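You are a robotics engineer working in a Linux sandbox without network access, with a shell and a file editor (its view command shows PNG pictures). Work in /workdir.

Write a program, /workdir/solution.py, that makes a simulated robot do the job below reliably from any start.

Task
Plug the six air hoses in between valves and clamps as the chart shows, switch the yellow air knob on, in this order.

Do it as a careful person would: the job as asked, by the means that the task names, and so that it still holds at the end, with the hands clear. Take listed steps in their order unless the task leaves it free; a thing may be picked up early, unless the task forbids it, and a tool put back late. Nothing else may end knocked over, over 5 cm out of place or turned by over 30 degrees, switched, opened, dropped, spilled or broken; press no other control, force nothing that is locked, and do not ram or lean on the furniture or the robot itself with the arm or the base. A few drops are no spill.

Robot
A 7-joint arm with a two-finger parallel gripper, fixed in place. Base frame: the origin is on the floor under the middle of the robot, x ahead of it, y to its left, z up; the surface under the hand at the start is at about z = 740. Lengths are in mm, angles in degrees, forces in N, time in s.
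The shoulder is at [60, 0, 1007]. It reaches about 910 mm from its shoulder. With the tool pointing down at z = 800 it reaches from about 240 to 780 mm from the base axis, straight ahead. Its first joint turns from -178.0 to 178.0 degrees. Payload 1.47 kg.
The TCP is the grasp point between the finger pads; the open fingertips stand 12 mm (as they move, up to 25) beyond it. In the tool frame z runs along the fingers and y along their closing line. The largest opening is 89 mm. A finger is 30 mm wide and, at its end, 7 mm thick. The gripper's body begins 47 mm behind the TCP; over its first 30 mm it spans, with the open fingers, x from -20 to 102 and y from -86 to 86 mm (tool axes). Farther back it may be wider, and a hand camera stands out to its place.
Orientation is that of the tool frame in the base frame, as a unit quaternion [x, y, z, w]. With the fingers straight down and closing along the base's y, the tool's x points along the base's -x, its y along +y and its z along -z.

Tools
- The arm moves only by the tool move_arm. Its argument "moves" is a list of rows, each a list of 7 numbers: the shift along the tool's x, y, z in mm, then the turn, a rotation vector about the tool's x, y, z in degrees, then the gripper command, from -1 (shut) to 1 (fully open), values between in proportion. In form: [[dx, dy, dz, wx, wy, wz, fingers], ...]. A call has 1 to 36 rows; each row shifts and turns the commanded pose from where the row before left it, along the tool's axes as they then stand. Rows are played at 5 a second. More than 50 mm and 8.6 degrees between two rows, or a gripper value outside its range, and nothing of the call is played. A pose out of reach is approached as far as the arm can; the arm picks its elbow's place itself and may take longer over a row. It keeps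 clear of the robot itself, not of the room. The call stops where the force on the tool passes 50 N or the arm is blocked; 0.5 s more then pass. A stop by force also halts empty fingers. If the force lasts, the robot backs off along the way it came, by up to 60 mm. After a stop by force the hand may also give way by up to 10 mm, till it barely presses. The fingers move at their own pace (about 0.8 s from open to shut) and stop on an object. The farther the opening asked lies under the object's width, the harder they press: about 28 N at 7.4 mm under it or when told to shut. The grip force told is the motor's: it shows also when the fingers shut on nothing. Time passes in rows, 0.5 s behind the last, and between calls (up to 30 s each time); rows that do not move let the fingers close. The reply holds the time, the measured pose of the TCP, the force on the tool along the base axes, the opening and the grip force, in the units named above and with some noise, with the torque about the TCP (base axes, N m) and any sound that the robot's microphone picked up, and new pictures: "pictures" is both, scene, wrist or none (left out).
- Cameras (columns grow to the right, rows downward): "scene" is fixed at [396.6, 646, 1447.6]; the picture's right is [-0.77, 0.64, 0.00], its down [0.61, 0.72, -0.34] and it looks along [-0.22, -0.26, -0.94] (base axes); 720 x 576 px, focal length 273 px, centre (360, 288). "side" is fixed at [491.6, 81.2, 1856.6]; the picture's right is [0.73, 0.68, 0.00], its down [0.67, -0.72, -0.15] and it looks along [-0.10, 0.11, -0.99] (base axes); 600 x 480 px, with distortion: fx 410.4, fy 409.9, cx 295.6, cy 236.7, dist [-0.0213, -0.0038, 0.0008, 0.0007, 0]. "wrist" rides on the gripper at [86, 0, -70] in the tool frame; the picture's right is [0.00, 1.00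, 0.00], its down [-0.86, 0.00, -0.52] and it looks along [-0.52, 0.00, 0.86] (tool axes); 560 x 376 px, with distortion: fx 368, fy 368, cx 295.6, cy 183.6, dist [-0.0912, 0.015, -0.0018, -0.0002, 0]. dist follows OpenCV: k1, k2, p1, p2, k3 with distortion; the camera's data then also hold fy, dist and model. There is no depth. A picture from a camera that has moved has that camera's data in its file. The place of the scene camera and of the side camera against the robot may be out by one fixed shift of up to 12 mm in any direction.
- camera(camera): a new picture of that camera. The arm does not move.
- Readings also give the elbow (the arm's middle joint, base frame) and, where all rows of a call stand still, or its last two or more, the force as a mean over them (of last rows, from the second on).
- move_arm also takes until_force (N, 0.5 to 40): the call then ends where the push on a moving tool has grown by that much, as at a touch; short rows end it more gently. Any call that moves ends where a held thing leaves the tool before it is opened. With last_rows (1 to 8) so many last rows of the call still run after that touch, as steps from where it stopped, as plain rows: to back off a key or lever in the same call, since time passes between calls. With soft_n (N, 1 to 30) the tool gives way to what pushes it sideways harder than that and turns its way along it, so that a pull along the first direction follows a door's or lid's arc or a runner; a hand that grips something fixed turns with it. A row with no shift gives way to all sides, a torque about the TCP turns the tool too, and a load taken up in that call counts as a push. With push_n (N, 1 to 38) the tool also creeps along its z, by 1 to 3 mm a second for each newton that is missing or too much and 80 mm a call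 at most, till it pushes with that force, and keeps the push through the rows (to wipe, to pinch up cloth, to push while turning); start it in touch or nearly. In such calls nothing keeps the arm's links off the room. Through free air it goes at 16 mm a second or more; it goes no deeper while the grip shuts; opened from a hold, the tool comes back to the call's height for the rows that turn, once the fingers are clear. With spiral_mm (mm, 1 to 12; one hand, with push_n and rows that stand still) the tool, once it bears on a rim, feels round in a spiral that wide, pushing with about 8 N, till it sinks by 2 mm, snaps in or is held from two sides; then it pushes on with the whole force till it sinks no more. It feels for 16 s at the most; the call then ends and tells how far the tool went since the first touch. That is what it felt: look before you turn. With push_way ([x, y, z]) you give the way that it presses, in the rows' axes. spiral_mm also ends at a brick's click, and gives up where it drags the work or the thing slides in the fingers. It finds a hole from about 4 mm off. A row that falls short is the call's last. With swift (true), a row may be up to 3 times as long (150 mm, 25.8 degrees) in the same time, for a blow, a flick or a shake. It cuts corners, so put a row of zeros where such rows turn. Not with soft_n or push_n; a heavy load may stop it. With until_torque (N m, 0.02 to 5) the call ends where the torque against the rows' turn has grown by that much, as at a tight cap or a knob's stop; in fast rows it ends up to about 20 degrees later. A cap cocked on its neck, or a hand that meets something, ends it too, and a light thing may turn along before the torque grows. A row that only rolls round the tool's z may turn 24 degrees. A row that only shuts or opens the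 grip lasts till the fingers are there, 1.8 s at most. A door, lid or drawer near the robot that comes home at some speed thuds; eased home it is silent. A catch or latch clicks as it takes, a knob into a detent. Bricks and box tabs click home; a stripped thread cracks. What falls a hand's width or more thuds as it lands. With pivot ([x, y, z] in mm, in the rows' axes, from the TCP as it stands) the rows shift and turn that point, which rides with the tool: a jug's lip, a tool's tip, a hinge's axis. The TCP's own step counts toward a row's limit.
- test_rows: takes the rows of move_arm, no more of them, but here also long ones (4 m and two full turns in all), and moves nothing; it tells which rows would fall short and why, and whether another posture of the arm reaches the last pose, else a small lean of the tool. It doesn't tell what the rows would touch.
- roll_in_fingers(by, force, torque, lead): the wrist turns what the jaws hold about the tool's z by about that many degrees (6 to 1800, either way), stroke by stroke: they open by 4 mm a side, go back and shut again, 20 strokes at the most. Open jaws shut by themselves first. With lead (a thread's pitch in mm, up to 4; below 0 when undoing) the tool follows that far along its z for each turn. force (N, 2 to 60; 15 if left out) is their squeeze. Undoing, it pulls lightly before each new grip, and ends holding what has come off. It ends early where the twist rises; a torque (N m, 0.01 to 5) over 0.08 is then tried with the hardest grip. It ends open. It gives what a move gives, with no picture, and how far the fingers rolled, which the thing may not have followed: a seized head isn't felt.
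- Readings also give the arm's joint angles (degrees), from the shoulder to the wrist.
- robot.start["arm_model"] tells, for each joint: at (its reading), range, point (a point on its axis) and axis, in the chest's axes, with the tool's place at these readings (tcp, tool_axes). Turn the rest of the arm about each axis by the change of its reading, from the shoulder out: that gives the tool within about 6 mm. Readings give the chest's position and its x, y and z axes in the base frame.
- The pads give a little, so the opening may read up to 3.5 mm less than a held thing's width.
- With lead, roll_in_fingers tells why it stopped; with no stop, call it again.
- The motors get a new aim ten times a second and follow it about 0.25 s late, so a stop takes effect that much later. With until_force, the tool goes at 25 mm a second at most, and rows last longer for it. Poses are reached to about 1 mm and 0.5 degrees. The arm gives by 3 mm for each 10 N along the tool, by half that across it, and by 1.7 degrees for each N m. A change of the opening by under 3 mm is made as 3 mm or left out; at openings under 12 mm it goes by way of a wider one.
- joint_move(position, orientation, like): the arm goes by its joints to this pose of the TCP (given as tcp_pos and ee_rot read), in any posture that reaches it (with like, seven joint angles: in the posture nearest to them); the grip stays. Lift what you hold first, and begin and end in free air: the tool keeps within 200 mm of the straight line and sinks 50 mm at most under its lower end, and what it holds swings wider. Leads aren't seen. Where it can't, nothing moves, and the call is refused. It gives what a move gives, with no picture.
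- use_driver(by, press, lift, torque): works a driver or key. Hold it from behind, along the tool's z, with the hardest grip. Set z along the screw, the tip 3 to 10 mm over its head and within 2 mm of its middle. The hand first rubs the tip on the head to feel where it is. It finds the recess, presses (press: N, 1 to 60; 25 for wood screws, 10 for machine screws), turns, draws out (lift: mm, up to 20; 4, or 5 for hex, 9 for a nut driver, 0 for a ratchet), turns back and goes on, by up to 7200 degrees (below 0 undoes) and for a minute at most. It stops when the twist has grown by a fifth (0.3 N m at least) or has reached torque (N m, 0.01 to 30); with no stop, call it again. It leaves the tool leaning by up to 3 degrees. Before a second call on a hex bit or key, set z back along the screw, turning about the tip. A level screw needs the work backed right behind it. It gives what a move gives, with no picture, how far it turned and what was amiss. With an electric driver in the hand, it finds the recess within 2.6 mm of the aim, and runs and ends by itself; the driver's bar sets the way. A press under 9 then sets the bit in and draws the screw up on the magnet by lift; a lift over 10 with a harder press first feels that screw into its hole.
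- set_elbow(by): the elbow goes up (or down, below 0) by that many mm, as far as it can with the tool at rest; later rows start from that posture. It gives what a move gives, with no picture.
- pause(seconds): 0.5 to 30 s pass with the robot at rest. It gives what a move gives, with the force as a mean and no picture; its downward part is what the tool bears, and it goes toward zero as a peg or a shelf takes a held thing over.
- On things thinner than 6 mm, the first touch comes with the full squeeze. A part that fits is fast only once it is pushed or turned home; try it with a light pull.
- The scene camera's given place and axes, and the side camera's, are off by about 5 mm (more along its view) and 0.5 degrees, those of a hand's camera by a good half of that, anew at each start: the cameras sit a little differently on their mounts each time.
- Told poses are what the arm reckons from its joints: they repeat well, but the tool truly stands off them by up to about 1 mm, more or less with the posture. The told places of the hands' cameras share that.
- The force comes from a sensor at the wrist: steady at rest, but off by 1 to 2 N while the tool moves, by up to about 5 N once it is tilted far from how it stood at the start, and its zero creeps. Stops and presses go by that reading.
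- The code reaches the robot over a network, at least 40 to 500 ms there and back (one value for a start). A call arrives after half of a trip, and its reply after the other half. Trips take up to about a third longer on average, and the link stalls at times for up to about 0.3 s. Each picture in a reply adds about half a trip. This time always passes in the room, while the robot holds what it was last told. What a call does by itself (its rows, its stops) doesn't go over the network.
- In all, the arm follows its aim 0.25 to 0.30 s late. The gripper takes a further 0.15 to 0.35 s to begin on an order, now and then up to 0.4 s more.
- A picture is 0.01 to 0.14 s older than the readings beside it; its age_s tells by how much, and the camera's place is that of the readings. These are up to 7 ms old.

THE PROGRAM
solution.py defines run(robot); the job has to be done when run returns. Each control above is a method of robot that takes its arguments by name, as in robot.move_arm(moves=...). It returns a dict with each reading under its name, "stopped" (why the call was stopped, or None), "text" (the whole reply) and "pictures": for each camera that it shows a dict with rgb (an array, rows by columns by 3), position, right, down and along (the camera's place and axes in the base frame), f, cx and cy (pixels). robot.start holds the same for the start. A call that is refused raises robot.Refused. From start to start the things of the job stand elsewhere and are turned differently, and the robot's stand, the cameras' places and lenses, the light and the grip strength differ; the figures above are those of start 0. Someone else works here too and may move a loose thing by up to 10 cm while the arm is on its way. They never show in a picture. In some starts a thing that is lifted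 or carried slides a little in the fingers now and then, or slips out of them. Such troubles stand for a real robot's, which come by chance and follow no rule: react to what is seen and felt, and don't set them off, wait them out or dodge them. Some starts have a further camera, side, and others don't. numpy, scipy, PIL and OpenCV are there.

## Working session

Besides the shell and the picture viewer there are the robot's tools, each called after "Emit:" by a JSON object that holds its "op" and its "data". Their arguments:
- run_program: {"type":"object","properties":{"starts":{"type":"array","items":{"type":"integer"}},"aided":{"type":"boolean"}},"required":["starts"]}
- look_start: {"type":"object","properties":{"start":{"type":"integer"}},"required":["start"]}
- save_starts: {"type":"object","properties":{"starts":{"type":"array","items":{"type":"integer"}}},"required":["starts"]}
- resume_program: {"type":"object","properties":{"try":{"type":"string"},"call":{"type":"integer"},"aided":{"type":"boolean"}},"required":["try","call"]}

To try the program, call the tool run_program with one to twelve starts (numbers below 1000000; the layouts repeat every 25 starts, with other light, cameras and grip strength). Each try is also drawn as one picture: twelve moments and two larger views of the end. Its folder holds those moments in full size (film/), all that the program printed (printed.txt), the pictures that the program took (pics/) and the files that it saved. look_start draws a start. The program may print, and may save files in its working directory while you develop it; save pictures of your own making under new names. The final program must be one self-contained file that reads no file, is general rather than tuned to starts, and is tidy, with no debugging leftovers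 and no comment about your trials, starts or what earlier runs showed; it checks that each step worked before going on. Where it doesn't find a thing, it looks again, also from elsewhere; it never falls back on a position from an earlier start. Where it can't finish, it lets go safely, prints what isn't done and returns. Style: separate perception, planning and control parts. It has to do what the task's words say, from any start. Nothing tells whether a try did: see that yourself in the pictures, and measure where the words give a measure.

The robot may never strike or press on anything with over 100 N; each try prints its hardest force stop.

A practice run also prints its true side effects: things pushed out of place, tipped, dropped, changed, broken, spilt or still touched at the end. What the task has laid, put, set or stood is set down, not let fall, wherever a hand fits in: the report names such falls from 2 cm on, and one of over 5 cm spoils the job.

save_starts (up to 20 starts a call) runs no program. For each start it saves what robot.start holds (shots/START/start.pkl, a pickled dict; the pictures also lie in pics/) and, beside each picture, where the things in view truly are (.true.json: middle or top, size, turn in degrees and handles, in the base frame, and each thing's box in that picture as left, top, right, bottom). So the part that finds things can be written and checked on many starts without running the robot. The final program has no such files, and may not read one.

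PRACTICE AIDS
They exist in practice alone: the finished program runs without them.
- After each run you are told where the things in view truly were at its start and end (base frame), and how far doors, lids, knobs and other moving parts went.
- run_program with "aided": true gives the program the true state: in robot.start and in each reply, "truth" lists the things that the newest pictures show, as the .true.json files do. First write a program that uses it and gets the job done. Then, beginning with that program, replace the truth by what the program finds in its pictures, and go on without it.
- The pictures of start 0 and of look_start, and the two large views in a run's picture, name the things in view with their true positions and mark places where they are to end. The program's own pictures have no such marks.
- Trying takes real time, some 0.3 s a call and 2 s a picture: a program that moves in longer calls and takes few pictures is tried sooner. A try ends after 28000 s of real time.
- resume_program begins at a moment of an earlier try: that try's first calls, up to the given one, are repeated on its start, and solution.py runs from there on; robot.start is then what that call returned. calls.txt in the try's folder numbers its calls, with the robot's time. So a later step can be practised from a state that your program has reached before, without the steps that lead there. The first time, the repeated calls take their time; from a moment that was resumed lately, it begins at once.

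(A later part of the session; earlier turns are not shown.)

```bash
cd /workdir; cat src/e_*.py
```

```text
def grip_for(slant, depth):
    """A plug as it lies in the fingers, slanting towards the camera's side.

    One corner of the fingertips reaches past the plug's axis by the depth; the other stays behind
    the collar's face, so that it clears the port.
    """
    s, c = np.sin(np.radians(slant)), np.cos(np.radians(slant))
    axis, under = np.array([s, 0, c]), np.array([-c, 0, s])
    corner = np.array([-15.0, 0, fingertip_z(PLUG_WIDTH)])
    return Plug(corner - depth * under - (3.5 - 30 * s) * axis, axis)


BENCH_GRIP = grip_for(36, 6.5)
FIRM_GRIP = grip_for(36, 11)
LOOSE_END_GRIPS = [(0.0, FIRM_GRIP), (4.0, grip_for(30, 11)), (4.0, grip_for(42, 11)),
                   (15.0, BENCH_GRIP)]
OPENING = 28.0
TWIST = 7.0
LIFT = 330.0
HEADINGS = range(0, 360, 15)
OWN_LEG = 12
SLACK_SPAN = 250.0
HANGING_ANGLE = 63.0


def holding_pose(grip, plug, forward):
    """The tool's pose that has a plug in this grip, with the fingers leaning forward past it."""
    def axes(axis, beyond):
        beyond = unit(beyond - (beyond @ axis) * axis)
        return np.column_stack([axis, beyond, np.cross(axis, beyond)])

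    R = axes(plug.axis, forward) @ axes(grip.axis, UP).T
    return Pose(plug.centre - R @ grip.centre, R)


def finger_room(pose, opening, beads):
    """How far the open fingers keep from the beads on their way down to a pose."""
    points = np.stack([pose.raised(height).to_local(beads[:, :3]) for height in (0, 6)])
    return (box_distance(points, finger_boxes(opening)) - beads[:, 3]).min()


def tangle_cost(hose):
    """How badly a hose may catch on others when it is lifted by its first plug.

    It comes free best when it lies on top nearest to its bend, and the crossed leg trails.
    """
    if not hose.crossed:
        return 0.0
    middle = len(hose.line) // 2
    above = min(hose.crossed, key=lambda crossing: abs(crossing[0] - middle))[1]
    if all(clearly > 0 for _, clearly in hose.crossed):
        return 5.0
    held_leg = np.mean([place for place, _ in hose.crossed]) < middle
    return 20.0 + 200.0 * (above < 0) + 100.0 * held_leg


@dataclass
class Take:
    """A way to take a hose and lift it."""
    hose: Hose
    pose: Pose
    opening: float
    width: float
    from_bench: bool = True
    port: tuple = None
    top: Pose = None
    posture: np.ndarray = None

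    def lead_in(self, room):
        hover = backed_off(self.pose, 50).raised(15 * self.from_bench)
        return [room.above(hover.raised(30)), hover]


def plan_lift(room, take, near):
    """Add to a take where it lifts the hose, and the posture; returns its cost and last posture."""
    if not np.isfinite(room.brushing([take.pose.raised(3)], take.opening)[0]):
        return None
    u, v, _ = room.panel.to_local((take.hose.line[0] + take.hose.line.mean(axis=0)) / 2)
    heights = [LIFT] if take.from_bench else [LIFT + 170, LIFT + 80, LIFT]
    for height, inward in itertools.product(heights, (0, 60, 120)):
        over = room.place(max(u, -90), v, take.pose.p[2] + height)
        take.top = Pose(over - inward * heading(bearing(over)), take.pose.R)
        found = best_posture(room, take.lead_in(room) + [take.pose, take.pose.raised(80), take.top],
                             near)
        if found:
            take.posture = found[1]
            return found[0] + 0.1 * inward, found[2]
    return None


def plan_pick(room, ends, beads, near):
    """The best of some (cost, hose) to take by its first plug in the grip for plugging; or None."""
    options = []
    for cost, hose in ends:
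        take = Take(hose, holding_pose(BENCH_GRIP, hose.plugs[0], -UP), OPENING, PLUG_WIDTH)
        if (hose.untwisted and tangle_cost(hose) < 10 and finger_room(take.pose, OPENING, beads) > 1
                and (lift := plan_lift(room, take, near))):
            options.append((cost + lift[0] + tangle_cost(hose), take))
    return min(options, key=lambda option: option[0])[1] if options else None


def pinch_pose(spot, towards, lean, bench):
    """Fingers round a spot, just over the bench, leaning this way with the camera on top."""
    s, c = np.sin(np.radians(lean)), np.cos(np.radians(lean))
    x, z = c * towards + s * UP, s * towards - c * UP
    height = spot[2] - bench - 1
    inward = min(15.0, height / (2 * s + 1e-6))
    held = [inward - 15, 0, fingertip_z(PLUG_WIDTH) - (height - inward * s) / c]
    R = np.column_stack([x, np.cross(z, x), z])
    return Pose(spot - R @ held, R)


def pinch_options(room, hose, beads):
    """Ways to take a hose by its first plug or leg: (cost, take, the plug if the leg were stiff)."""
    plug, bench = hose.plugs[0], room.panel.p[2] + BENCH_Z
    spots = [(0.0, plug.at(-8), plug, PLUG_WIDTH)]
    for k in (3, 5, 7, 10, 13, 17):
        along = unit(hose.line[k - 1] - hose.line[k + 1])
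        ahead = PLUG_TIP + k * HOSE_LENGTH / (len(hose.line) - 1)
        spots.append((25.0 + k, hose.line[k], Plug(hose.line[k] + ahead * along, along),
                      2 * HOSE_RADIUS))
    options = []
    for (cost, spot, stiff, width), skew, sense, lean in itertools.product(
            spots, (0, -20, 20, -35, 35), (1, -1), (0, 20, 35)):
        take = Take(hose, pinch_pose(spot, turn(UP, skew) @ stiff.axis * sense, lean, bench),
                    width + 11 + 0.45 * abs(skew), width)
        if (lean or not skew) and finger_room(take.pose, take.opening, beads) > 1:
            options.append((cost + 0.6 * abs(skew) + 0.2 * lean, take, stiff))
    return options


def stub_hose(plug):
    """A hose of which only one plug is known."""
    return Hose((plug,), plug.at(np.linspace(-PLUG_TIP, -50, 5)))


def stray_options(room, plug):
    """Ways to pinch a plug that lies or stands anyhow, or its hose: (cost, take, plug)."""
    hose, options = stub_hose(plug), []
    leans = [(0, 0)] + list(itertools.product((20, 35, 50), HEADINGS[::2]))
    for (cost, station, width), (lean, angle), flip, aside in itertools.product(
            ((0, -9, PLUG_WIDTH), (25, -32, 2 * HOSE_RADIUS)), leans, (1, -1), (-9, 0, 9)):
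        z = room.way(angle, lean)
        y = flip * unit(np.cross(z, plug.axis))
        R = np.column_stack([np.cross(y, z), y, z])
        pose = Pose(plug.at(station) - R @ [aside, 0, fingertip_z(width) - 6], R)
        if abs(z @ plug.axis) < 0.87 and abs(y[2]) < 0.4:
            options.append((cost + 0.3 * lean + abs(aside), Take(hose, pose, width + 12, width, False)))
    return [(cost + brushed, take, plug) for cost, take in options if np.isfinite(
        brushed := room.brushing([take.pose.raised(1.5), backed_off(take.pose, 30)], take.opening).max())]


# How a hose comes to lie when it is lowered by a plug: along that plug, and towards the other leg.
LAID_HOSE = along_line(np.array([[25.0, 0], [-100, 0], [-160, 10], [-185, 45], [-160, 80],
                                 [-100, 95], [25, 115]]), np.arange(0, 6.01, 0.1))


def laying_places(room, hose, half, others):
    """Where to lay a hose's first plug so that it is easy to pick: (cost, plug), best first."""
    places = []
    for u, v, off in itertools.product(range(-100, 151, 25), range(225, 551, 25),
                                       (0, 20, -20, 40, -40, 60, -60, 80, -80)):
        centre = room.place(u, half * v, LYING_Z)
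        angle = bearing(centre - SHOULDER) + off
        line = centre + LAID_HOSE @ [heading(angle), heading(angle + 90 * hose.side)]
        local = room.panel.to_local(line)
        if (local[:, 0].min() < BENCH_FRONT + 10 or local[-1, 0] < BENCH_FRONT + 60
                or room.open_distance(line + 40 * UP).min() < 30):
            continue
        apart = distance(line[:, None], others[:, :3]).min(axis=1, initial=100.0)
        if apart[:7].min() > 26:
            cost = (1.5 * np.sum(apart < 15) + 25 * (apart[-3:].min() < 30) + 0.15 * abs(off)
                    + 0.1 * abs(distance(centre[:2], SHOULDER[:2]) - 520))
            places.append((cost, Plug(centre, heading(angle))))
    return sorted(places, key=lambda place: place[0])


def plan_laying(room, take, stiff, places, near):
    """Where the hand sets down the plug of a take: (cost, pose, posture) or None."""
    grip = stiff.to_local(take.pose)
    for cost, plug in places[:200:4]:
        down, pick = (holding_pose(hold, plug, -UP) for hold in (grip, BENCH_GRIP))
        if take.from_bench:
            down = take.pose.turned(turn(UP, bearing(plug.axis) - bearing(stiff.axis)), stiff.centre)
            down = down.shifted(plug.centre - stiff.centre)
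        lowest = down.to_world(hand_points(take.width, 200)[0])[:, 2].min()
        down = down.raised(room.panel.p[2] + BENCH_Z + 1 - lowest)
        if room.reach_cost(down.raised(LIFT)) + room.reach_cost(pick) < 70 and np.isfinite(
                room.brushing([down.raised(3), pick.raised(3)], OPENING).sum()):
            found = best_posture(room, [down.raised(LIFT), down], near)
            if found and best_posture(room, [pick, pick.raised(LIFT)], near):
                return cost + found[0], down, found[1]
    return None


def plan_fetch(room, options, beads, half, near):
    """The best of some (cost, take, plug) to lay a hose on a half of the bench where it can be picked.

    Returns the take, and the pose and posture for laying it down; or None.
    """
    plans, places = [], {}
    for cost, take, stiff in sorted(options, key=lambda option: option[0]):
        if plans and (len(plans) > 3 or cost > min(plan[0] for plan in plans) - 30):
            break
        lift = plan_lift(room, take, near)
        if lift is None:
            continue
        if id(take.hose) not in places:
            own = bench_beads([take.hose], take.hose.plugs)
            others = beads[distance(beads[:, None], own).min(axis=1) > 0.1]
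            places[id(take.hose)] = laying_places(room, take.hose, half, others)
        laying = plan_laying(room, take, stiff, places[id(take.hose)], lift[1])
        if laying:
            plans.append((cost + lift[0] + laying[0], take, *laying[1:]))
    return min(plans, key=lambda plan: plan[0])[1:] if plans else None


def bench_beads(hoses, plugs):
    return np.vstack([np.empty((0, 4))] + [hose_beads(hose.line) for hose in hoses]
                     + [plug_beads(plug) for plug in plugs])


def approach_costs(room, poses, beads=()):
    """For each pose at a plug, the cost of getting there and away again."""
    costs = room.brushing([pose.raised(2) for pose in poses], OPENING, beads)
    for k in np.nonzero(costs < 300)[0]:
        way = densified([poses[k], *room.way_out(poses[k])], 45)
        costs[k] = (max(costs[k], *room.brushing(way[1:], OPENING, beads))
                    + max(room.reach_cost(way[0]), room.reach_cost(way[-1])) / 2)
    return costs


def seating_options(room, grip, port, first=None):
    """Ways to put a plug into a port, given the hose's first port if that is in: (cost, pose)."""
    plug = room.seated_plug(port)
    own = arch_beads(room.seated_plug(first), plug)[:-OWN_LEG] if first else ()
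    poses = [holding_pose(grip, plug, room.way(angle)) for angle in HEADINGS]
    twisted = sum(room.brushing([pose.turned(turn(UP, angle), plug.centre).raised(2)
                                 for pose in poses], PLUG_WIDTH) for angle in (TWIST, -TWIST))
    costs = approach_costs(room, poses, own)
    return [(cost, pose) for cost, other, pose in zip(costs, twisted, poses)
            if np.isfinite(cost + other)]


def second_seatings(room, first, port, grips=LOOSE_END_GRIPS):
    """A hose's second port, and for each grip the ways to put its plug in."""
    return port, [(grip, [(cost + extra, seat)
                          for cost, seat in seating_options(room, grip, port, first)])
                  for extra, grip in grips]


def unplugging_options(room, port):
    """Ways to take a hose by its plug in a port: (cost, take, plug)."""
    plug = room.seated_plug(port)
    return [(cost, Take(stub_hose(plug), pose, OPENING, PLUG_WIDTH, False, port), plug)
            for cost, pose in seating_options(room, FIRM_GRIP, port)]


def carrying_ways(room, plug, first, port):
    """The best ways round a hose's first port for its second plug: (cost, angle swept, places)."""
    anchor = room.seated_plug(first)
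    ends = np.array([plug.centre, room.seated_plug(port).centre]) - anchor.centre
    start, shares, ways = bearing(ends[0]), np.linspace(0, 1, 13), []
    short = wrapped(bearing(ends[1]) - start)
    sweeps = [sweep for sweep in (short, short - 360 * np.sign(short)) if abs(sweep) < 230]
    for sweep, out, up in itertools.product(sweeps, (0, 35, 70, -35), (55, 110, 170, 230)):
        radii = np.linspace(*np.hypot(*ends.T[:2]), len(shares)) + out * np.sin(np.pi * shares)
        if not out or 55 < radii[len(radii) // 2] <= radii.max() < 225:
            heights = np.sqrt(np.clip(SLACK_SPAN ** 2 - radii ** 2, 55 ** 2, up ** 2))
            places = [anchor.centre + radius * heading(start + share * sweep) + height * UP
                      for share, radius, height in zip(shares, radii, heights)]
            pressed = max(room.pressing(anchor, Plug(place, -UP)) for place in places)
            ways.append((0.7 * pressed + 0.1 * (abs(out) + up) + 0.2 * abs(sweep), sweep, places))
    return sorted(ways, key=lambda way: way[0])[:8]


@dataclass
class Transfer:
    """A way to bring a hose's loose plug to its port."""
    cost: float
    grip: Plug
    take: Pose
    seat: Pose
    places: list
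    yaws: tuple
    posture: np.ndarray = None

    def path(self):
        carry = [holding_pose(self.grip, Plug(place, -UP), heading(yaw))
                 for place, yaw in zip(self.places, np.linspace(*self.yaws, len(self.places)))]
        return [self.take, *carry, self.seat]


def transfer_options(room, plug, first, grip, seatings, ways):
    """Transfers in one grip; twisting the hose or turning the hand far costs extra."""
    own = arch_beads(room.seated_plug(first), plug)[:-OWN_LEG]
    leaning = turn(np.cross(-UP, plug.axis), angle_between(-UP, plug.axis))
    takes = [holding_pose(grip, plug, leaning @ heading(yaw)) for yaw in HEADINGS]
    options = []
    for cost, take, yaw in zip(approach_costs(room, takes, own), takes, HEADINGS):
        for (extra, seat), (detour, sweep, places) in itertools.product(seatings, ways):
            twist = wrapped(bearing(seat.R[:, 2]) - yaw - sweep)
            total = cost + extra + detour + 0.2 * max(abs(twist) - 45, 0) + 0.1 * abs(sweep + twist)
            options.append(Transfer(total, grip, take, seat, places, (yaw, yaw + sweep + twist)))
    return [option for option in options if np.isfinite(option.cost)]


def plan_transfer(room, plug, first, seatings, near, breadth=150):
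    """The best transfer for a loose plug, given the port and each grip's seatings; or None."""
    port, by_grip = seatings
    ways, plans = carrying_ways(room, plug, first, port), []
    options = [option for grip, seats in by_grip
               for option in transfer_options(room, plug, first, grip, seats, ways)]
    options = sorted(options, key=lambda option: option.cost)[:breadth]
    for option in options:
        option.cost += room.brushing(densified(option.path(), 60)[1:-1], PLUG_WIDTH).max()
    for option in sorted(options, key=lambda option: option.cost)[:breadth // 4]:
        path = room.way_out(option.take)[::-1] + option.path() + room.way_out(option.seat)
        if np.isfinite(option.cost) and (found := best_posture(room, path, near)):
            option.cost, option.posture = option.cost + found[0] / 3, found[1]
            plans.append(option)
        if len(plans) > breadth // 40:
            break
    return min(plans, key=lambda plan: plan.cost, default=None)


@dataclass
class Placing:
    """A way to put in a hose's first plug.

    The hose comes down a little aside, so that its free plug touches open ground and is then
    dragged to where it stands.
    """
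    cost: float
    ports: tuple
    seat: Pose
    aside: np.ndarray
    landing: Plug
    posture: np.ndarray = None

    def way_in(self, room):
        over = self.seat.shifted(self.aside)
        return [room.above(over.raised(360)), over.raised(240), over.raised(70), self.seat.raised(50)]


def landing_cost(room, spots):
    """How likely a plug that comes down at one of these spots is to meet something."""
    u, v, _ = room.panel.to_local(spots).T
    tall = [box for box in PANEL_PARTS if box[5] > 760]
    space = np.minimum.reduce([box_distance(np.column_stack([u, v, 0 * u + 765]), tall),
                               u - BENCH_FRONT, CHART_FOOT - u])
    return 200 * ramp(space, 30, 0).mean()


def placing_for(room, ports, seat, side):
    """The placing that goes with a way to seat the first plug and the side on which the hose hangs."""
    held, angle = room.seated_plug(ports[0]), bearing(seat.R[:, 2]) - side * HANGING_ANGLE
    spots = np.array([held.centre + reach * heading(angle + off)
                      for reach in (66, 54, 78) for off in (0, -22, 22)])
    cost, off = min((landing_cost(room, spots + 18 * heading(angle + off)) + 0.1 * abs(off), off)
                    for off in (0, 45, -45, 90, -90))
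    u, v, _ = room.panel.to_local(spots[0] + 18 * heading(angle + off))
    floor = 750 if box_distance(np.array([u, v, 745]), PANEL_PARTS[:1]) < 0 else BENCH_Z
    placing = Placing(cost, ports, seat, 32 * heading(angle + off),
                      Plug(room.place(u, v, floor + PLUG_TIP), -UP))
    placing.cost += (room.brushing(densified(placing.way_in(room)[1:], 50), PLUG_WIDTH).max()
                     + 0.5 * room.pressing(held, placing.landing))
    return placing


def plan_placings(room, ports, near):
    """The best placing for each side (1 or -1) on which the hose may lie when it is picked."""
    options, seconds, best = [], {}, {}
    for order in (ports, ports[::-1]):
        seconds[order] = second_seatings(room, *order, LOOSE_END_GRIPS[:1])
        for (cost, seat), side in itertools.product(
                seating_options(room, BENCH_GRIP, order[0]), (1, -1)):
            placing = placing_for(room, order, seat, side)
            placing.cost += cost
            options.append((side, placing))
    for side, placing in sorted(options, key=lambda option: option[1].cost)[:24]:
        limit = min([other.cost + 80 * (its != side) for its, other in best.items()], default=500)
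        path = placing.way_in(room) + [placing.seat] + room.way_out(placing.seat)
        if placing.cost + 50 < limit and (found := best_posture(room, path, near)):
            rest = plan_transfer(room, placing.landing, placing.ports[0], seconds[placing.ports],
                                 found[2], 39)
            if rest and placing.cost + rest.cost < limit:
                placing.cost, placing.posture = placing.cost + rest.cost, found[1]
                best[side] = placing
    return best


def plan_knob(room, angle, near):
    """Poses that hold the knob's handle and turn it from an angle to on: (poses, posture) or None."""
    top, options = room.panel.to_world(KNOB), []
    for flip, lean in itertools.product((0, 180), (0, 15, -15, 30, -30)):
        upright = pinch_pose(top - 7 * UP, room.way(angle + flip), 0, top[2] - 15)
        hold = upright.turned(turn(upright.R[:, 1], lean), top - 7 * UP)
        poses = [hold.turned(turn(UP, part), top) for part in np.linspace(0, 98 - angle, 8)]
        ends = [room.above(pose.raised(40)) for pose in (poses[0], poses[-1])]
        brushed = room.brushing([pose.raised(z) for pose in poses for z in (25, 80)], OPENING).max()
        found = best_posture(room, [ends[0], *poses, ends[1]], near)
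        if found:
            options.append((brushed + 0.3 * abs(lean) + found[0], poses, found[1]))
    return min(options, key=lambda option: option[0])[1:] if options else None
```

```bash
cd /workdir; cat src/f_*.py src/g_*.py
```

```text
# =================================================================================================
# Control
# =================================================================================================


class Setback(Exception):
    """A step did not work."""


class Refusal(Setback):
    """The arm cannot get to a posture from where it is."""


class Arm:
    """Moves the hand, keeps the latest readings and takes the wrist camera's pictures."""

    def __init__(self, robot):
        self.robot = robot
        self.mount, self.white, self.panel = np.zeros(6), np.ones(3), None
        self.note(robot.start)
        self.opening, self.tare = self.gap, self.force

    def note(self, reply):
        self.reply = reply
        self.pose = Pose(np.array(reply["tcp_pos"], float),
                         Rotation.from_quat(reply["ee_rot"]).as_matrix())
        self.joints = np.array(reply["joint angles"], float)
        self.force = np.array(reply["contact_force"], float)
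        self.gap = float(reply["finger_gap"])

    @property
    def holding(self):
        return self.opening == 0 and self.gap > 2

    def rows(self, poses, step, spin):
        path = densified([self.pose] + poses, step, spin)
        grip = float(np.clip(2 * self.opening / FULL_GAP - 1, -1, 1))
        return [[*a.to_local(b.p).tolist(), *(a.turn_to(b) @ a.R).tolist(), grip]
                for a, b in zip(path, path[1:])] or [[0.0] * 6 + [grip]]

    def play(self, poses, step=40.0, spin=8.0, **options):
        """Move through poses; tell whether the arm was stopped on the way."""
        rows = self.rows(poses, step, spin)
        for first in range(0, len(rows), 36):
            self.note(self.robot.move_arm(moves=rows[first:first + 36], **options))
            if self.reply["stopped"]:
                return True
        return False

    def go(self, *poses, step=40.0, spin=8.0, opening=None):
        """Move through poses, which nothing should hinder."""
        self.opening = self.opening if opening is None else opening
        if self.play(list(poses), step, spin):
            raise Setback(f"the arm was stopped: {self.reply['stopped']}")
        missed = np.linalg.norm(self.pose.turn_to(poses[-1]))
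        if distance(self.pose.p, poses[-1].p) > 10 or missed > 4:
            raise Setback("the arm fell short")

    def feel(self, pose, force, step=2.0):
        """Move towards a pose till the tool meets a force; tell whether it did."""
        return self.play([pose], step, until_force=force)

    def set_fingers(self, opening):
        self.opening = opening
        self.play([])

    def swing(self, posture, splits=3):
        """Go to a posture by the joints, in parts where the whole is too much."""
        origins, axes = link_frames(posture)
        if not (splits and swings_wide(self.joints, posture)):
            try:
                self.note(self.robot.joint_move(
                    position=origins[6].tolist(), like=posture.tolist(),
                    orientation=Rotation.from_matrix(axes[6]).as_quat().tolist()))
            except self.robot.Refused as refusal:
                if not splits:
                    raise Refusal(f"a joint move was refused: {refusal}") from refusal
            else:
                if self.reply["stopped"]:
                    raise Setback(f"the arm was stopped: {self.reply['stopped']}")
                return
        self.swing((self.joints + posture) / 2, splits - 1)
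        self.swing(posture, splits - 1)

    def travel_to(self, room, posture, held=None):
        route = (plan_route(room, self.joints, posture, held)
                 or plan_route(room, self.joints, posture))
        if route is None:
            raise Refusal("no way through open air")
        for via in route:
            self.swing(via)

    def shut_on(self, width):
        """Shut the fingers, and check that they hold something this wide."""
        self.set_fingers(0.0)
        if not width - 3.6 < self.gap < width + 3:
            raise Setback(f"the fingers shut to {self.gap:.0f} mm instead of {width:.0f} mm")

    def reach_round(self, pose):
        """Bring the open fingers round something, gently."""
        if distance(self.pose.p, pose.p) > 35:
            self.go(self.pose.towards(pose, 1 - 30 / distance(self.pose.p, pose.p)), step=15)
        self.feel(pose, 4, step=4)
        if distance(self.pose.p, pose.p) > 4:
            raise Setback("the fingers met something")

    def settle_on_bench(self, pose):
        """Lower the fingers round something till they almost touch the bench; tell how far off it is."""
        self.go(pose.raised(14))
        self.feel(pose.raised(-4), 3)
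        height = self.pose.p[2] - pose.p[2]
        if height > 2.5:
            raise Setback("the fingers came down on something")
        self.go(pose.raised(height + 1.2))
        return height + 1.0

    def enter_port(self, seat):
        """Lower the held plug's tip into a port, feeling along for the hole."""
        forward = unit(seat.R[:, 2] * [1, 1, 0])
        for along, aside in ((0, 0), (2.5, 0), (-2.5, 0), (5, 0), (-5, 0), (0, 2.5), (0, -2.5)):
            aim = seat.shifted(along * forward + aside * seat.R[:, 1])
            self.go(aim.raised(20), step=15)
            self.tare = self.force
            self.feel(aim.raised(6), 9)
            if self.pose.p[2] - aim.p[2] < 10.5:
                return
            self.go(self.pose.raised(7))
        raise Setback("the plug did not find its port")

    def bear(self, push, R, about=None):
        """Step towards pushing straight down with a force, and twist to and fro about a point."""
        force = self.force - self.tare
        aim = Pose(self.pose.p + 0.3 * force * [1, 1, 0] - min(0.6 * (push - force[2]), 5) * UP, R)
        twists = [] if about is None else [TWIST, -TWIST, 0]
        self.play([aim] + [aim.turned(turn(UP, angle), about) for angle in twists], spin=4)
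        return "snap" in str(self.reply.get("heard"))

    def push_home(self, R, port):
        """Press the plug ever harder, twisting it so that it does not bind, till it snaps in."""
        steps = [(10, None)] + [(push, about) for push in (16, 19, 22, 25, 28)
                                for about in (None, port)]
        return any(self.bear(push, R, about) for push, about in steps)

    def holds_fast(self, R):
        """Try the held plug with a light pull."""
        height = self.pose.p[2]
        for _ in range(3):
            self.bear(-5, R)
        fast = self.pose.p[2] - height < 4
        self.bear(3, R)
        return fast

    def look(self):
        view = View(self.robot.camera(camera="wrist")["pictures"]["wrist"], self.pose, self.gap)
        view.correct(self.mount, self.white, self.panel)
        return view


# =================================================================================================
# The job
# =================================================================================================


class Job:
    def __init__(self, robot):
        self.arm = Arm(robot)
        self.overviews = {name: View(picture) for name, picture in robot.start["pictures"].items()}
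        self.room = None
        self.last_seen = {}
        self.dropped = False

    def look_from(self, poses):
        """A picture from the easiest of some (penalty, pose), or None if none can be reached."""
        for posture in best_viewpoints(self.room, poses, self.arm.joints)[:3]:
            try:
                self.arm.travel_to(self.room, posture)
            except Refusal:
                continue
            return self.arm.look()
        return None

    def look_down_at(self, u, v, z, reach, rolls):
        room = self.room
        return self.look_from([
            (tilt + 10 * k, looking_pose(room.place(u, v, z), room.way(0, tilt), reach,
                                         room.way(roll)))
            for k, roll in enumerate(rolls) for tilt in (0, 10, 20, 30)])

    def find_panel(self):
        """Find the panel, and learn from it how the wrist camera is set."""
        cameras = [view.eye.p for name, view in self.overviews.items() if name != "wrist"]
        guesses = sorted(map(guess_panel, self.overviews.values()), key=lambda guess: -guess[0])
        sweep = [panel_frame(*(500 * heading(angle)), angle) for angle in (0, 45, -45)]
        for guess in [frame for _, frame in guesses] + sweep:
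            room = self.room = Room(guess, cameras)
            views = [self.look_down_at(20, 0, 790, 380, (-60, 60, -120, 120))]
            if views[0] is None:
                continue
            guess = guess_panel(views[0])[1]
            if len(find_rings(views[0], guess)) < 6:
                continue
            room.panel = fit_panel(views, guess)[0]
            self.arm.white = plate_white(views[0], room.panel)
            for side in (1, -1):
                views.append(self.look_from([
                    (abs(angle - 90) / 3, looking_pose(room.place(10, 0, 790), room.way(
                        -side * angle, 25), 250, room.way(-side * angle)))
                    for angle in (45, 60, 75, 90)]))
            room.panel, self.arm.mount = fit_panel([view for view in views if view], room.panel)
            self.arm.panel = room.panel
            return
        raise Setback("the panel was not found")

    def find_chart(self):
        room = self.room
        for v, reach in ((130, 430), (40, 480), (220, 480), (130, 370)):
            view = self.look_from([
                (0, looking_pose(room.place(250, v, 880), room.way(0, tilt), reach, sense * UP))
                for sense in (1, -1) for tilt in (45, 55)])
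            if view and (chart := read_chart(view, room.panel)):
                return chart
        raise Setback("the chart could not be read")

    def half_of(self, colour):
        """On which side of the panel (1 or -1 along v) the hoses of a colour belong."""
        def tint(side):
            area = level_grid(self.room.panel, np.arange(-200.0, 150, 3),
                              side * np.arange(210.0, 480, 3), LYING_Z)
            return sum(view.sample(view.maps[colour], area).sum()
                       for view in self.overviews.values())

        return max((1, -1), key=tint)

    def survey_bench(self, colour, expected):
        """Look for the hoses of a colour beside the panel; returns them and all plugs seen."""
        half, best = self.half_of(colour), ([], [])
        spots = [(u, half * v) for u, v in ((0, 275), (-40, 380), (-130, 290), (130, 290),
                                            (0, 190), (0, 470), (0, -275))]
        for k, (u, v) in enumerate(self.last_seen.get(colour, []) + spots):
            view = self.look_down_at(u, v, LYING_Z, 460, -np.sign(v) * np.array([90, 70, 110]))
            found = find_hoses(view, colour, self.room.panel) if view else best
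            if (len(found[0]), len(found[1])) > (len(best[0]), len(best[1])):
                best, self.last_seen[colour] = found, [(u, v)]
            if len(best[0]) >= (expected if k < 3 else 1):
                break
        return best

    def remember(self, colour, points):
        """Aim the next look for a colour's hoses at these points, clear of the fingers."""
        local = self.room.panel.to_local(points)
        u, v, _ = (local.min(axis=0) + local.max(axis=0)) / 2
        self.last_seen[colour] = [(u, v - 65 * np.sign(v))]

    def find_strays(self, colour):
        """The loose plugs of a colour on and near the panel."""
        room = self.room
        views = [self.look_round(room.place(20, 0, 770), angle, 450) for angle in (-65, 0, 65)]
        return find_loose_plugs([view for view in views if view], colour, room.panel, room.seated,
                                (BENCH_FRONT, 270, -215, 215, 700, 1000))

    def grasp(self, colour, take):
        """Take hold of a hose and lift it; returns its first plug in the tool's frame."""
        arm, room, plug, pose = self.arm, self.room, take.hose.plugs[0], take.pose
        arm.travel_to(room, take.posture)
        arm.go(take.lead_in(room)[-1], opening=take.opening)
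        if take.from_bench and take.width == PLUG_WIDTH:
            seen, fit = fit_plug([arm.look()], colour, plug, room.panel, (0.02, 0.02, 5, 0.01, 1))
            if fit < 0.55 or distance(seen.centre, plug.centre) > 8:
                raise Setback("the hose is not where it was seen")
            swing = turn(UP, bearing(seen.axis) - bearing(plug.axis))
            pose = pose.turned(swing, plug.centre).shifted((seen.centre - plug.centre) * [1, 1, 0])
            plug = seen
        if take.from_bench:
            plug = Plug(plug.centre + arm.settle_on_bench(pose) * UP, plug.axis)
        else:
            arm.reach_round(pose)
        arm.shut_on(take.width)
        held = plug.to_local(arm.pose)
        arm.go(pose.raised(60), take.top, step=22)
        return held

    def set_down(self, pose, opening):
        arm = self.arm
        arm.go(pose.raised(30), step=22)
        arm.feel(pose.raised(-4), 3, step=3.5)
        arm.set_fingers(opening)
        arm.go(self.room.above(arm.pose.raised(90)))

    def fetch(self, colour, options, hoses, plugs):
        """Lay a hose where it can be picked, by the best of some ways to take it; tell if one did."""
        plan = plan_fetch(self.room, options, bench_beads(hoses, plugs), self.half_of(colour),
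                          self.arm.joints)
        if plan:
            take, down, posture = plan
            self.remember(colour, np.vstack([down.p] + [hose.line for hose in hoses]))
            self.arm.travel_to(self.room, posture, self.grasp(colour, take))
            self.set_down(down, take.width + 14)
        return plan is not None

    def choose_take(self, colour, placings, left):
        """A way to pick a hose for plugging, once one has been moved to allow it where need be."""
        room = self.room
        least = min(placing.cost for placing in placings.values())
        for moved in range(5):
            strays = self.find_strays(colour) if self.dropped else []
            self.dropped = False
            hoses, plugs = self.survey_bench(colour, left - bool(strays))
            if not hoses and not strays:
                strays = plugs or self.find_strays(colour)
            if self.fetch(colour, [option for plug in strays[:4] for option in stray_options(room, plug)],
                          hoses, plugs):
                continue
            beads = bench_beads(hoses, plugs)
            ends = [(placings[end.side].cost - least if end.side in placings else 100.0, end)
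                    for hose in hoses for end in (hose, hose.reversed())]
            suited = [(cost, end) for cost, end in ends
                      if cost < 15 + 25 * moved and end.side in placings]
            if take := plan_pick(room, suited, beads, self.arm.joints):
                return take
            options = [(cost + extra + tangle_cost(end), take, stiff) for cost, end in ends
                       for extra, take, stiff in pinch_options(room, end, beads)]
            if not self.fetch(colour, options, hoses, plugs):
                raise Setback(f"no {colour} hose can be taken" if hoses else f"no {colour} hose was found")
        raise Setback(f"no {colour} hose came to lie so that it can be picked")

    def seat_plug(self, colour, port, grip, seat):
        """Put the plug that is held over its port into it, and let go."""
        arm, room = self.arm, self.room
        seen, fit = fit_held_plug(arm.look(), colour, grip, room.panel)
        if fit < 0.5:
            raise Setback("the plug does not lie well in the fingers")
        home, forward = room.seated_plug(port), unit(seat.R[:, 2] * [1, 1, 0])
        seat = holding_pose(seen, home, forward).shifted(1.5 * forward)
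        arm.enter_port(seat)
        snapped = arm.push_home(seat.R, home.centre)
        if not snapped:
            arm.bear(0, seat.R)
            arm.set_fingers(OPENING)
            seat = holding_pose(FIRM_GRIP, home, forward)
            arm.reach_round(seat.raised(5))
            arm.shut_on(PLUG_WIDTH)
            arm.push_home(seat.R, home.centre)
        fast = arm.holds_fast(seat.R)
        print(port, snapped, fast, round(fit, 2))
        if not fast:
            raise Setback("the plug did not hold in its port")
        room.seated.add(port)
        arm.set_fingers(OPENING)
        self.withdraw()

    def withdraw(self):
        out = backed_off(self.arm.pose)
        self.arm.go(out, self.room.above(out), step=25)

    def plug_in_first(self, colour, ports, left):
        arm, room = self.arm, self.room
        placings = plan_placings(room, ports, arm.joints)
        if not placings:
            raise Setback("the ports cannot be reached")
        take = self.choose_take(colour, placings, left)
        placing = placings[take.hose.side]
        grip = pinched(self.grasp(colour, take))
        way = placing.way_in(grip)
        try:
            out = backed_off(placing.seat)
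            found = best_posture(room, way + [placing.seat, out, room.above(out)], arm.joints)
            arm.travel_to(room, found[1] if found else placing.posture, grip)
            arm.go(*way[1:], step=18)
            self.seat_plug(colour, placing.port, grip, placing.seat)
        except Setback:
            if arm.holding:
                arm.play([arm.pose.raised(max(way[0].p[2] - arm.pose.p[2], 0))], step=20)
                arm.travel_to(room, plan_lift(room, take, arm.joints)[1], grip)
                self.set_down(take.pose, OPENING)
            raise
        finally:
            if placing.port in room.seated:
                room.loose_end = placing.landing

    def look_round(self, place, angle, reach=410):
        """A picture of a place from about this side of it, or None."""
        room = self.room
        return self.look_from([
            (abs(off) + 0.5 * abs(tilt - 45),
             looking_pose(place, room.way(angle + off, tilt), reach, room.way(angle + off + roll)))
            for off in (0, 20, -20) for tilt in (45, 30) for roll in (0, 70, -70)])

    def find_loose_end(self, colour, first):
        """The free plug of the hose that is plugged into a port, and the pictures taken of it."""
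        room, views = self.room, []
        u, v, _ = room.panel.to_local(room.loose_end)
        inward = bearing(np.array([200 - u, -2 * v]))
        u, v, _ = PORTS[first]
        for off, reach in ((-35, 0), (35, 130), (0, 130), (-80, 170), (80, 170), (-60, 320)):
            view = self.look_round(room.loose_end, inward + off, 410 + max(reach - 200, 0))
            views += [view] if view else []
            zone = (u - reach, u + reach, v - reach, v + reach, 700, 1000)
            if plugs := find_loose_plugs(views, colour, room.panel, room.seated, zone):
                return min(plugs, key=lambda plug: distance(plug.centre, room.loose_end)), views
        raise Setback("the loose plug was not found")

    def shift_loose_end(self, colour, plug, first, port):
        plan = plan_shifting(self.room, plug, first, port, self.arm.joints)
        if plan:
            take, down = plan
            self.grasp(colour, take)
            self.arm.go(down.raised(60), step=15)
            self.set_down(down, take.opening)
        raise Setback("the loose plug stood where it could not be taken")

    def plug_in_second(self, colour, first, port):
        arm, room = self.arm, self.room
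        plug, views = self.find_loose_end(colour, first)
        room.loose_end = plug.centre
        plan = plan_second_plug(room, plug, first, port, arm.joints)
        if plan is None:
            self.shift_loose_end(colour, plug, first, port)
        grip, take, transfer, seat, posture = plan
        arm.travel_to(room, posture)
        arm.go(backed_off(take), opening=OPENING, step=30)
        plug, fit = fit_plug(views + [arm.look()], colour, plug, room.panel)
        if fit < 0.55:
            raise Setback("the loose plug is not where it was seen")
        take = holding_pose(grip, plug, take.R[:, 2])
        arm.reach_round(take)
        arm.shut_on(PLUG_WIDTH)
        grip = pinched(plug.to_local(arm.pose))
        try:
            arm.go(*transfer, step=18, spin=6)
            self.seat_plug(colour, port, grip, seat)
        except Setback:
            if arm.holding:
                arm.play([arm.pose.raised(25), *transfer[1::-1]], step=18, spin=6)
                self.set_down(take, OPENING)
            raise
        finally:
            if port in room.seated:
                room.loose_end = None
                room.arches[first, port] = arch_beads(room.seated_plug(first), room.seated_plug(port))

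    def recover(self):
        """Set down what the hand may hold, let go and get into open air."""
        arm, room = self.arm, self.room
        self.dropped = arm.opening == 0 and room.loose_end is None
        if arm.holding:
            arm.feel(arm.pose.raised(BENCH_Z - arm.pose.p[2]), 3, step=5)
        arm.set_fingers(max(arm.opening, OPENING))
        if room.air_around(arm.joints) < 0:
            out = backed_off(arm.pose, 40)
            arm.play([out], step=20)
            arm.play([room.above(arm.pose)], step=25)

    def persist(self, step, *arguments, tries=6):
        """Try a step till it works; tell whether it did."""
        for _ in range(tries):
            try:
                step(*arguments)
                return True
            except Setback as setback:
                print(f"Setback: {setback}")
                self.recover()
        return False

    def connect(self, ports):
        room, colour = self.room, ports[0][1]
        if not room.seated.intersection(ports):
            left = len(VALVES) - sum(port[1] == colour for port, _ in room.arches)
            self.plug_in_first(colour, ports, left)
        if not room.seated.issuperset(ports):
            self.plug_in_second(colour, *(ports if ports[0] in room.seated else ports[::-1]))

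    def check_plugs(self):
        """Look whether all plugs are still in, and forget those that are not."""
        room = self.room
        views = [self.look_round(room.place(20, 0, 800), angle, 430) for angle in (-50, 50)]
        gone = {port for port in room.seated
                if any(shows_no_plug(view, room.seated_plug(port)) for view in views if view)}
        print("gone", gone)
        room.seated -= gone
        room.arches = {ports: beads for ports, beads in room.arches.items() if not gone & set(ports)}

    def read_knob(self):
        for u, v in ((0, 0), (-30, -30), (30, -30)):
            view = self.look_down_at(KNOB[0] + u, KNOB[1] + v, KNOB[2], 300, (90, 45, 135, 180))
            angle = knob_angle(view, self.room.panel) if view else None
            if angle is not None:
                return angle
        raise Setback("the knob was not seen")

    def switch_on(self):
        arm, room = self.arm, self.room
        for _ in range(3):
            angle = self.read_knob()
            print("knob", angle)
            if angle > 80:
                return
            plan = plan_knob(room, angle, arm.joints)
            if plan is None:
                raise Setback("the knob cannot be reached")
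            poses, posture = plan
            arm.travel_to(room, posture)
            arm.go(poses[0].raised(40), opening=OPENING, step=30)
            arm.reach_round(poses[0])
            arm.shut_on(10.5)
            arm.play(poses[1:], spin=3, until_torque=0.8)
            arm.set_fingers(OPENING)
            arm.go(room.above(arm.pose.raised(40)), step=25)
        raise Setback("the knob did not turn")

    def do(self):
        """Do the job; returns what is left undone."""
        self.find_panel()
        chart, room = self.find_chart(), self.room
        links = sorted(chart.items(), key=lambda link: (abs(CLAMPS[link[1]]), -CLAMPS[link[1]]))
        hoses = [((valve, colour), (clamp, colour))
                 for valve, clamp in links for colour in ("blue", "red")]
        for _ in range(2):
            for ports in hoses:
                if room.seated.intersection(ports) and not room.seated.issuperset(ports):
                    room.loose_end = room.seated_plug(min(ports, key=room.seated.__contains__)).centre
                if not self.persist(self.connect, ports):
                    return [f"the hose {ports}"]
            self.persist(self.check_plugs)
            if room.seated == set(PORTS):
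                return [] if self.persist(self.switch_on, tries=3) else ["the air"]
        return ["hoses"]


def run(robot):
    try:
        undone = Job(robot).do()
    except Setback as setback:
        undone = [str(setback)]
    print("Not done: " + "; ".join(undone) if undone else "Done.")
```

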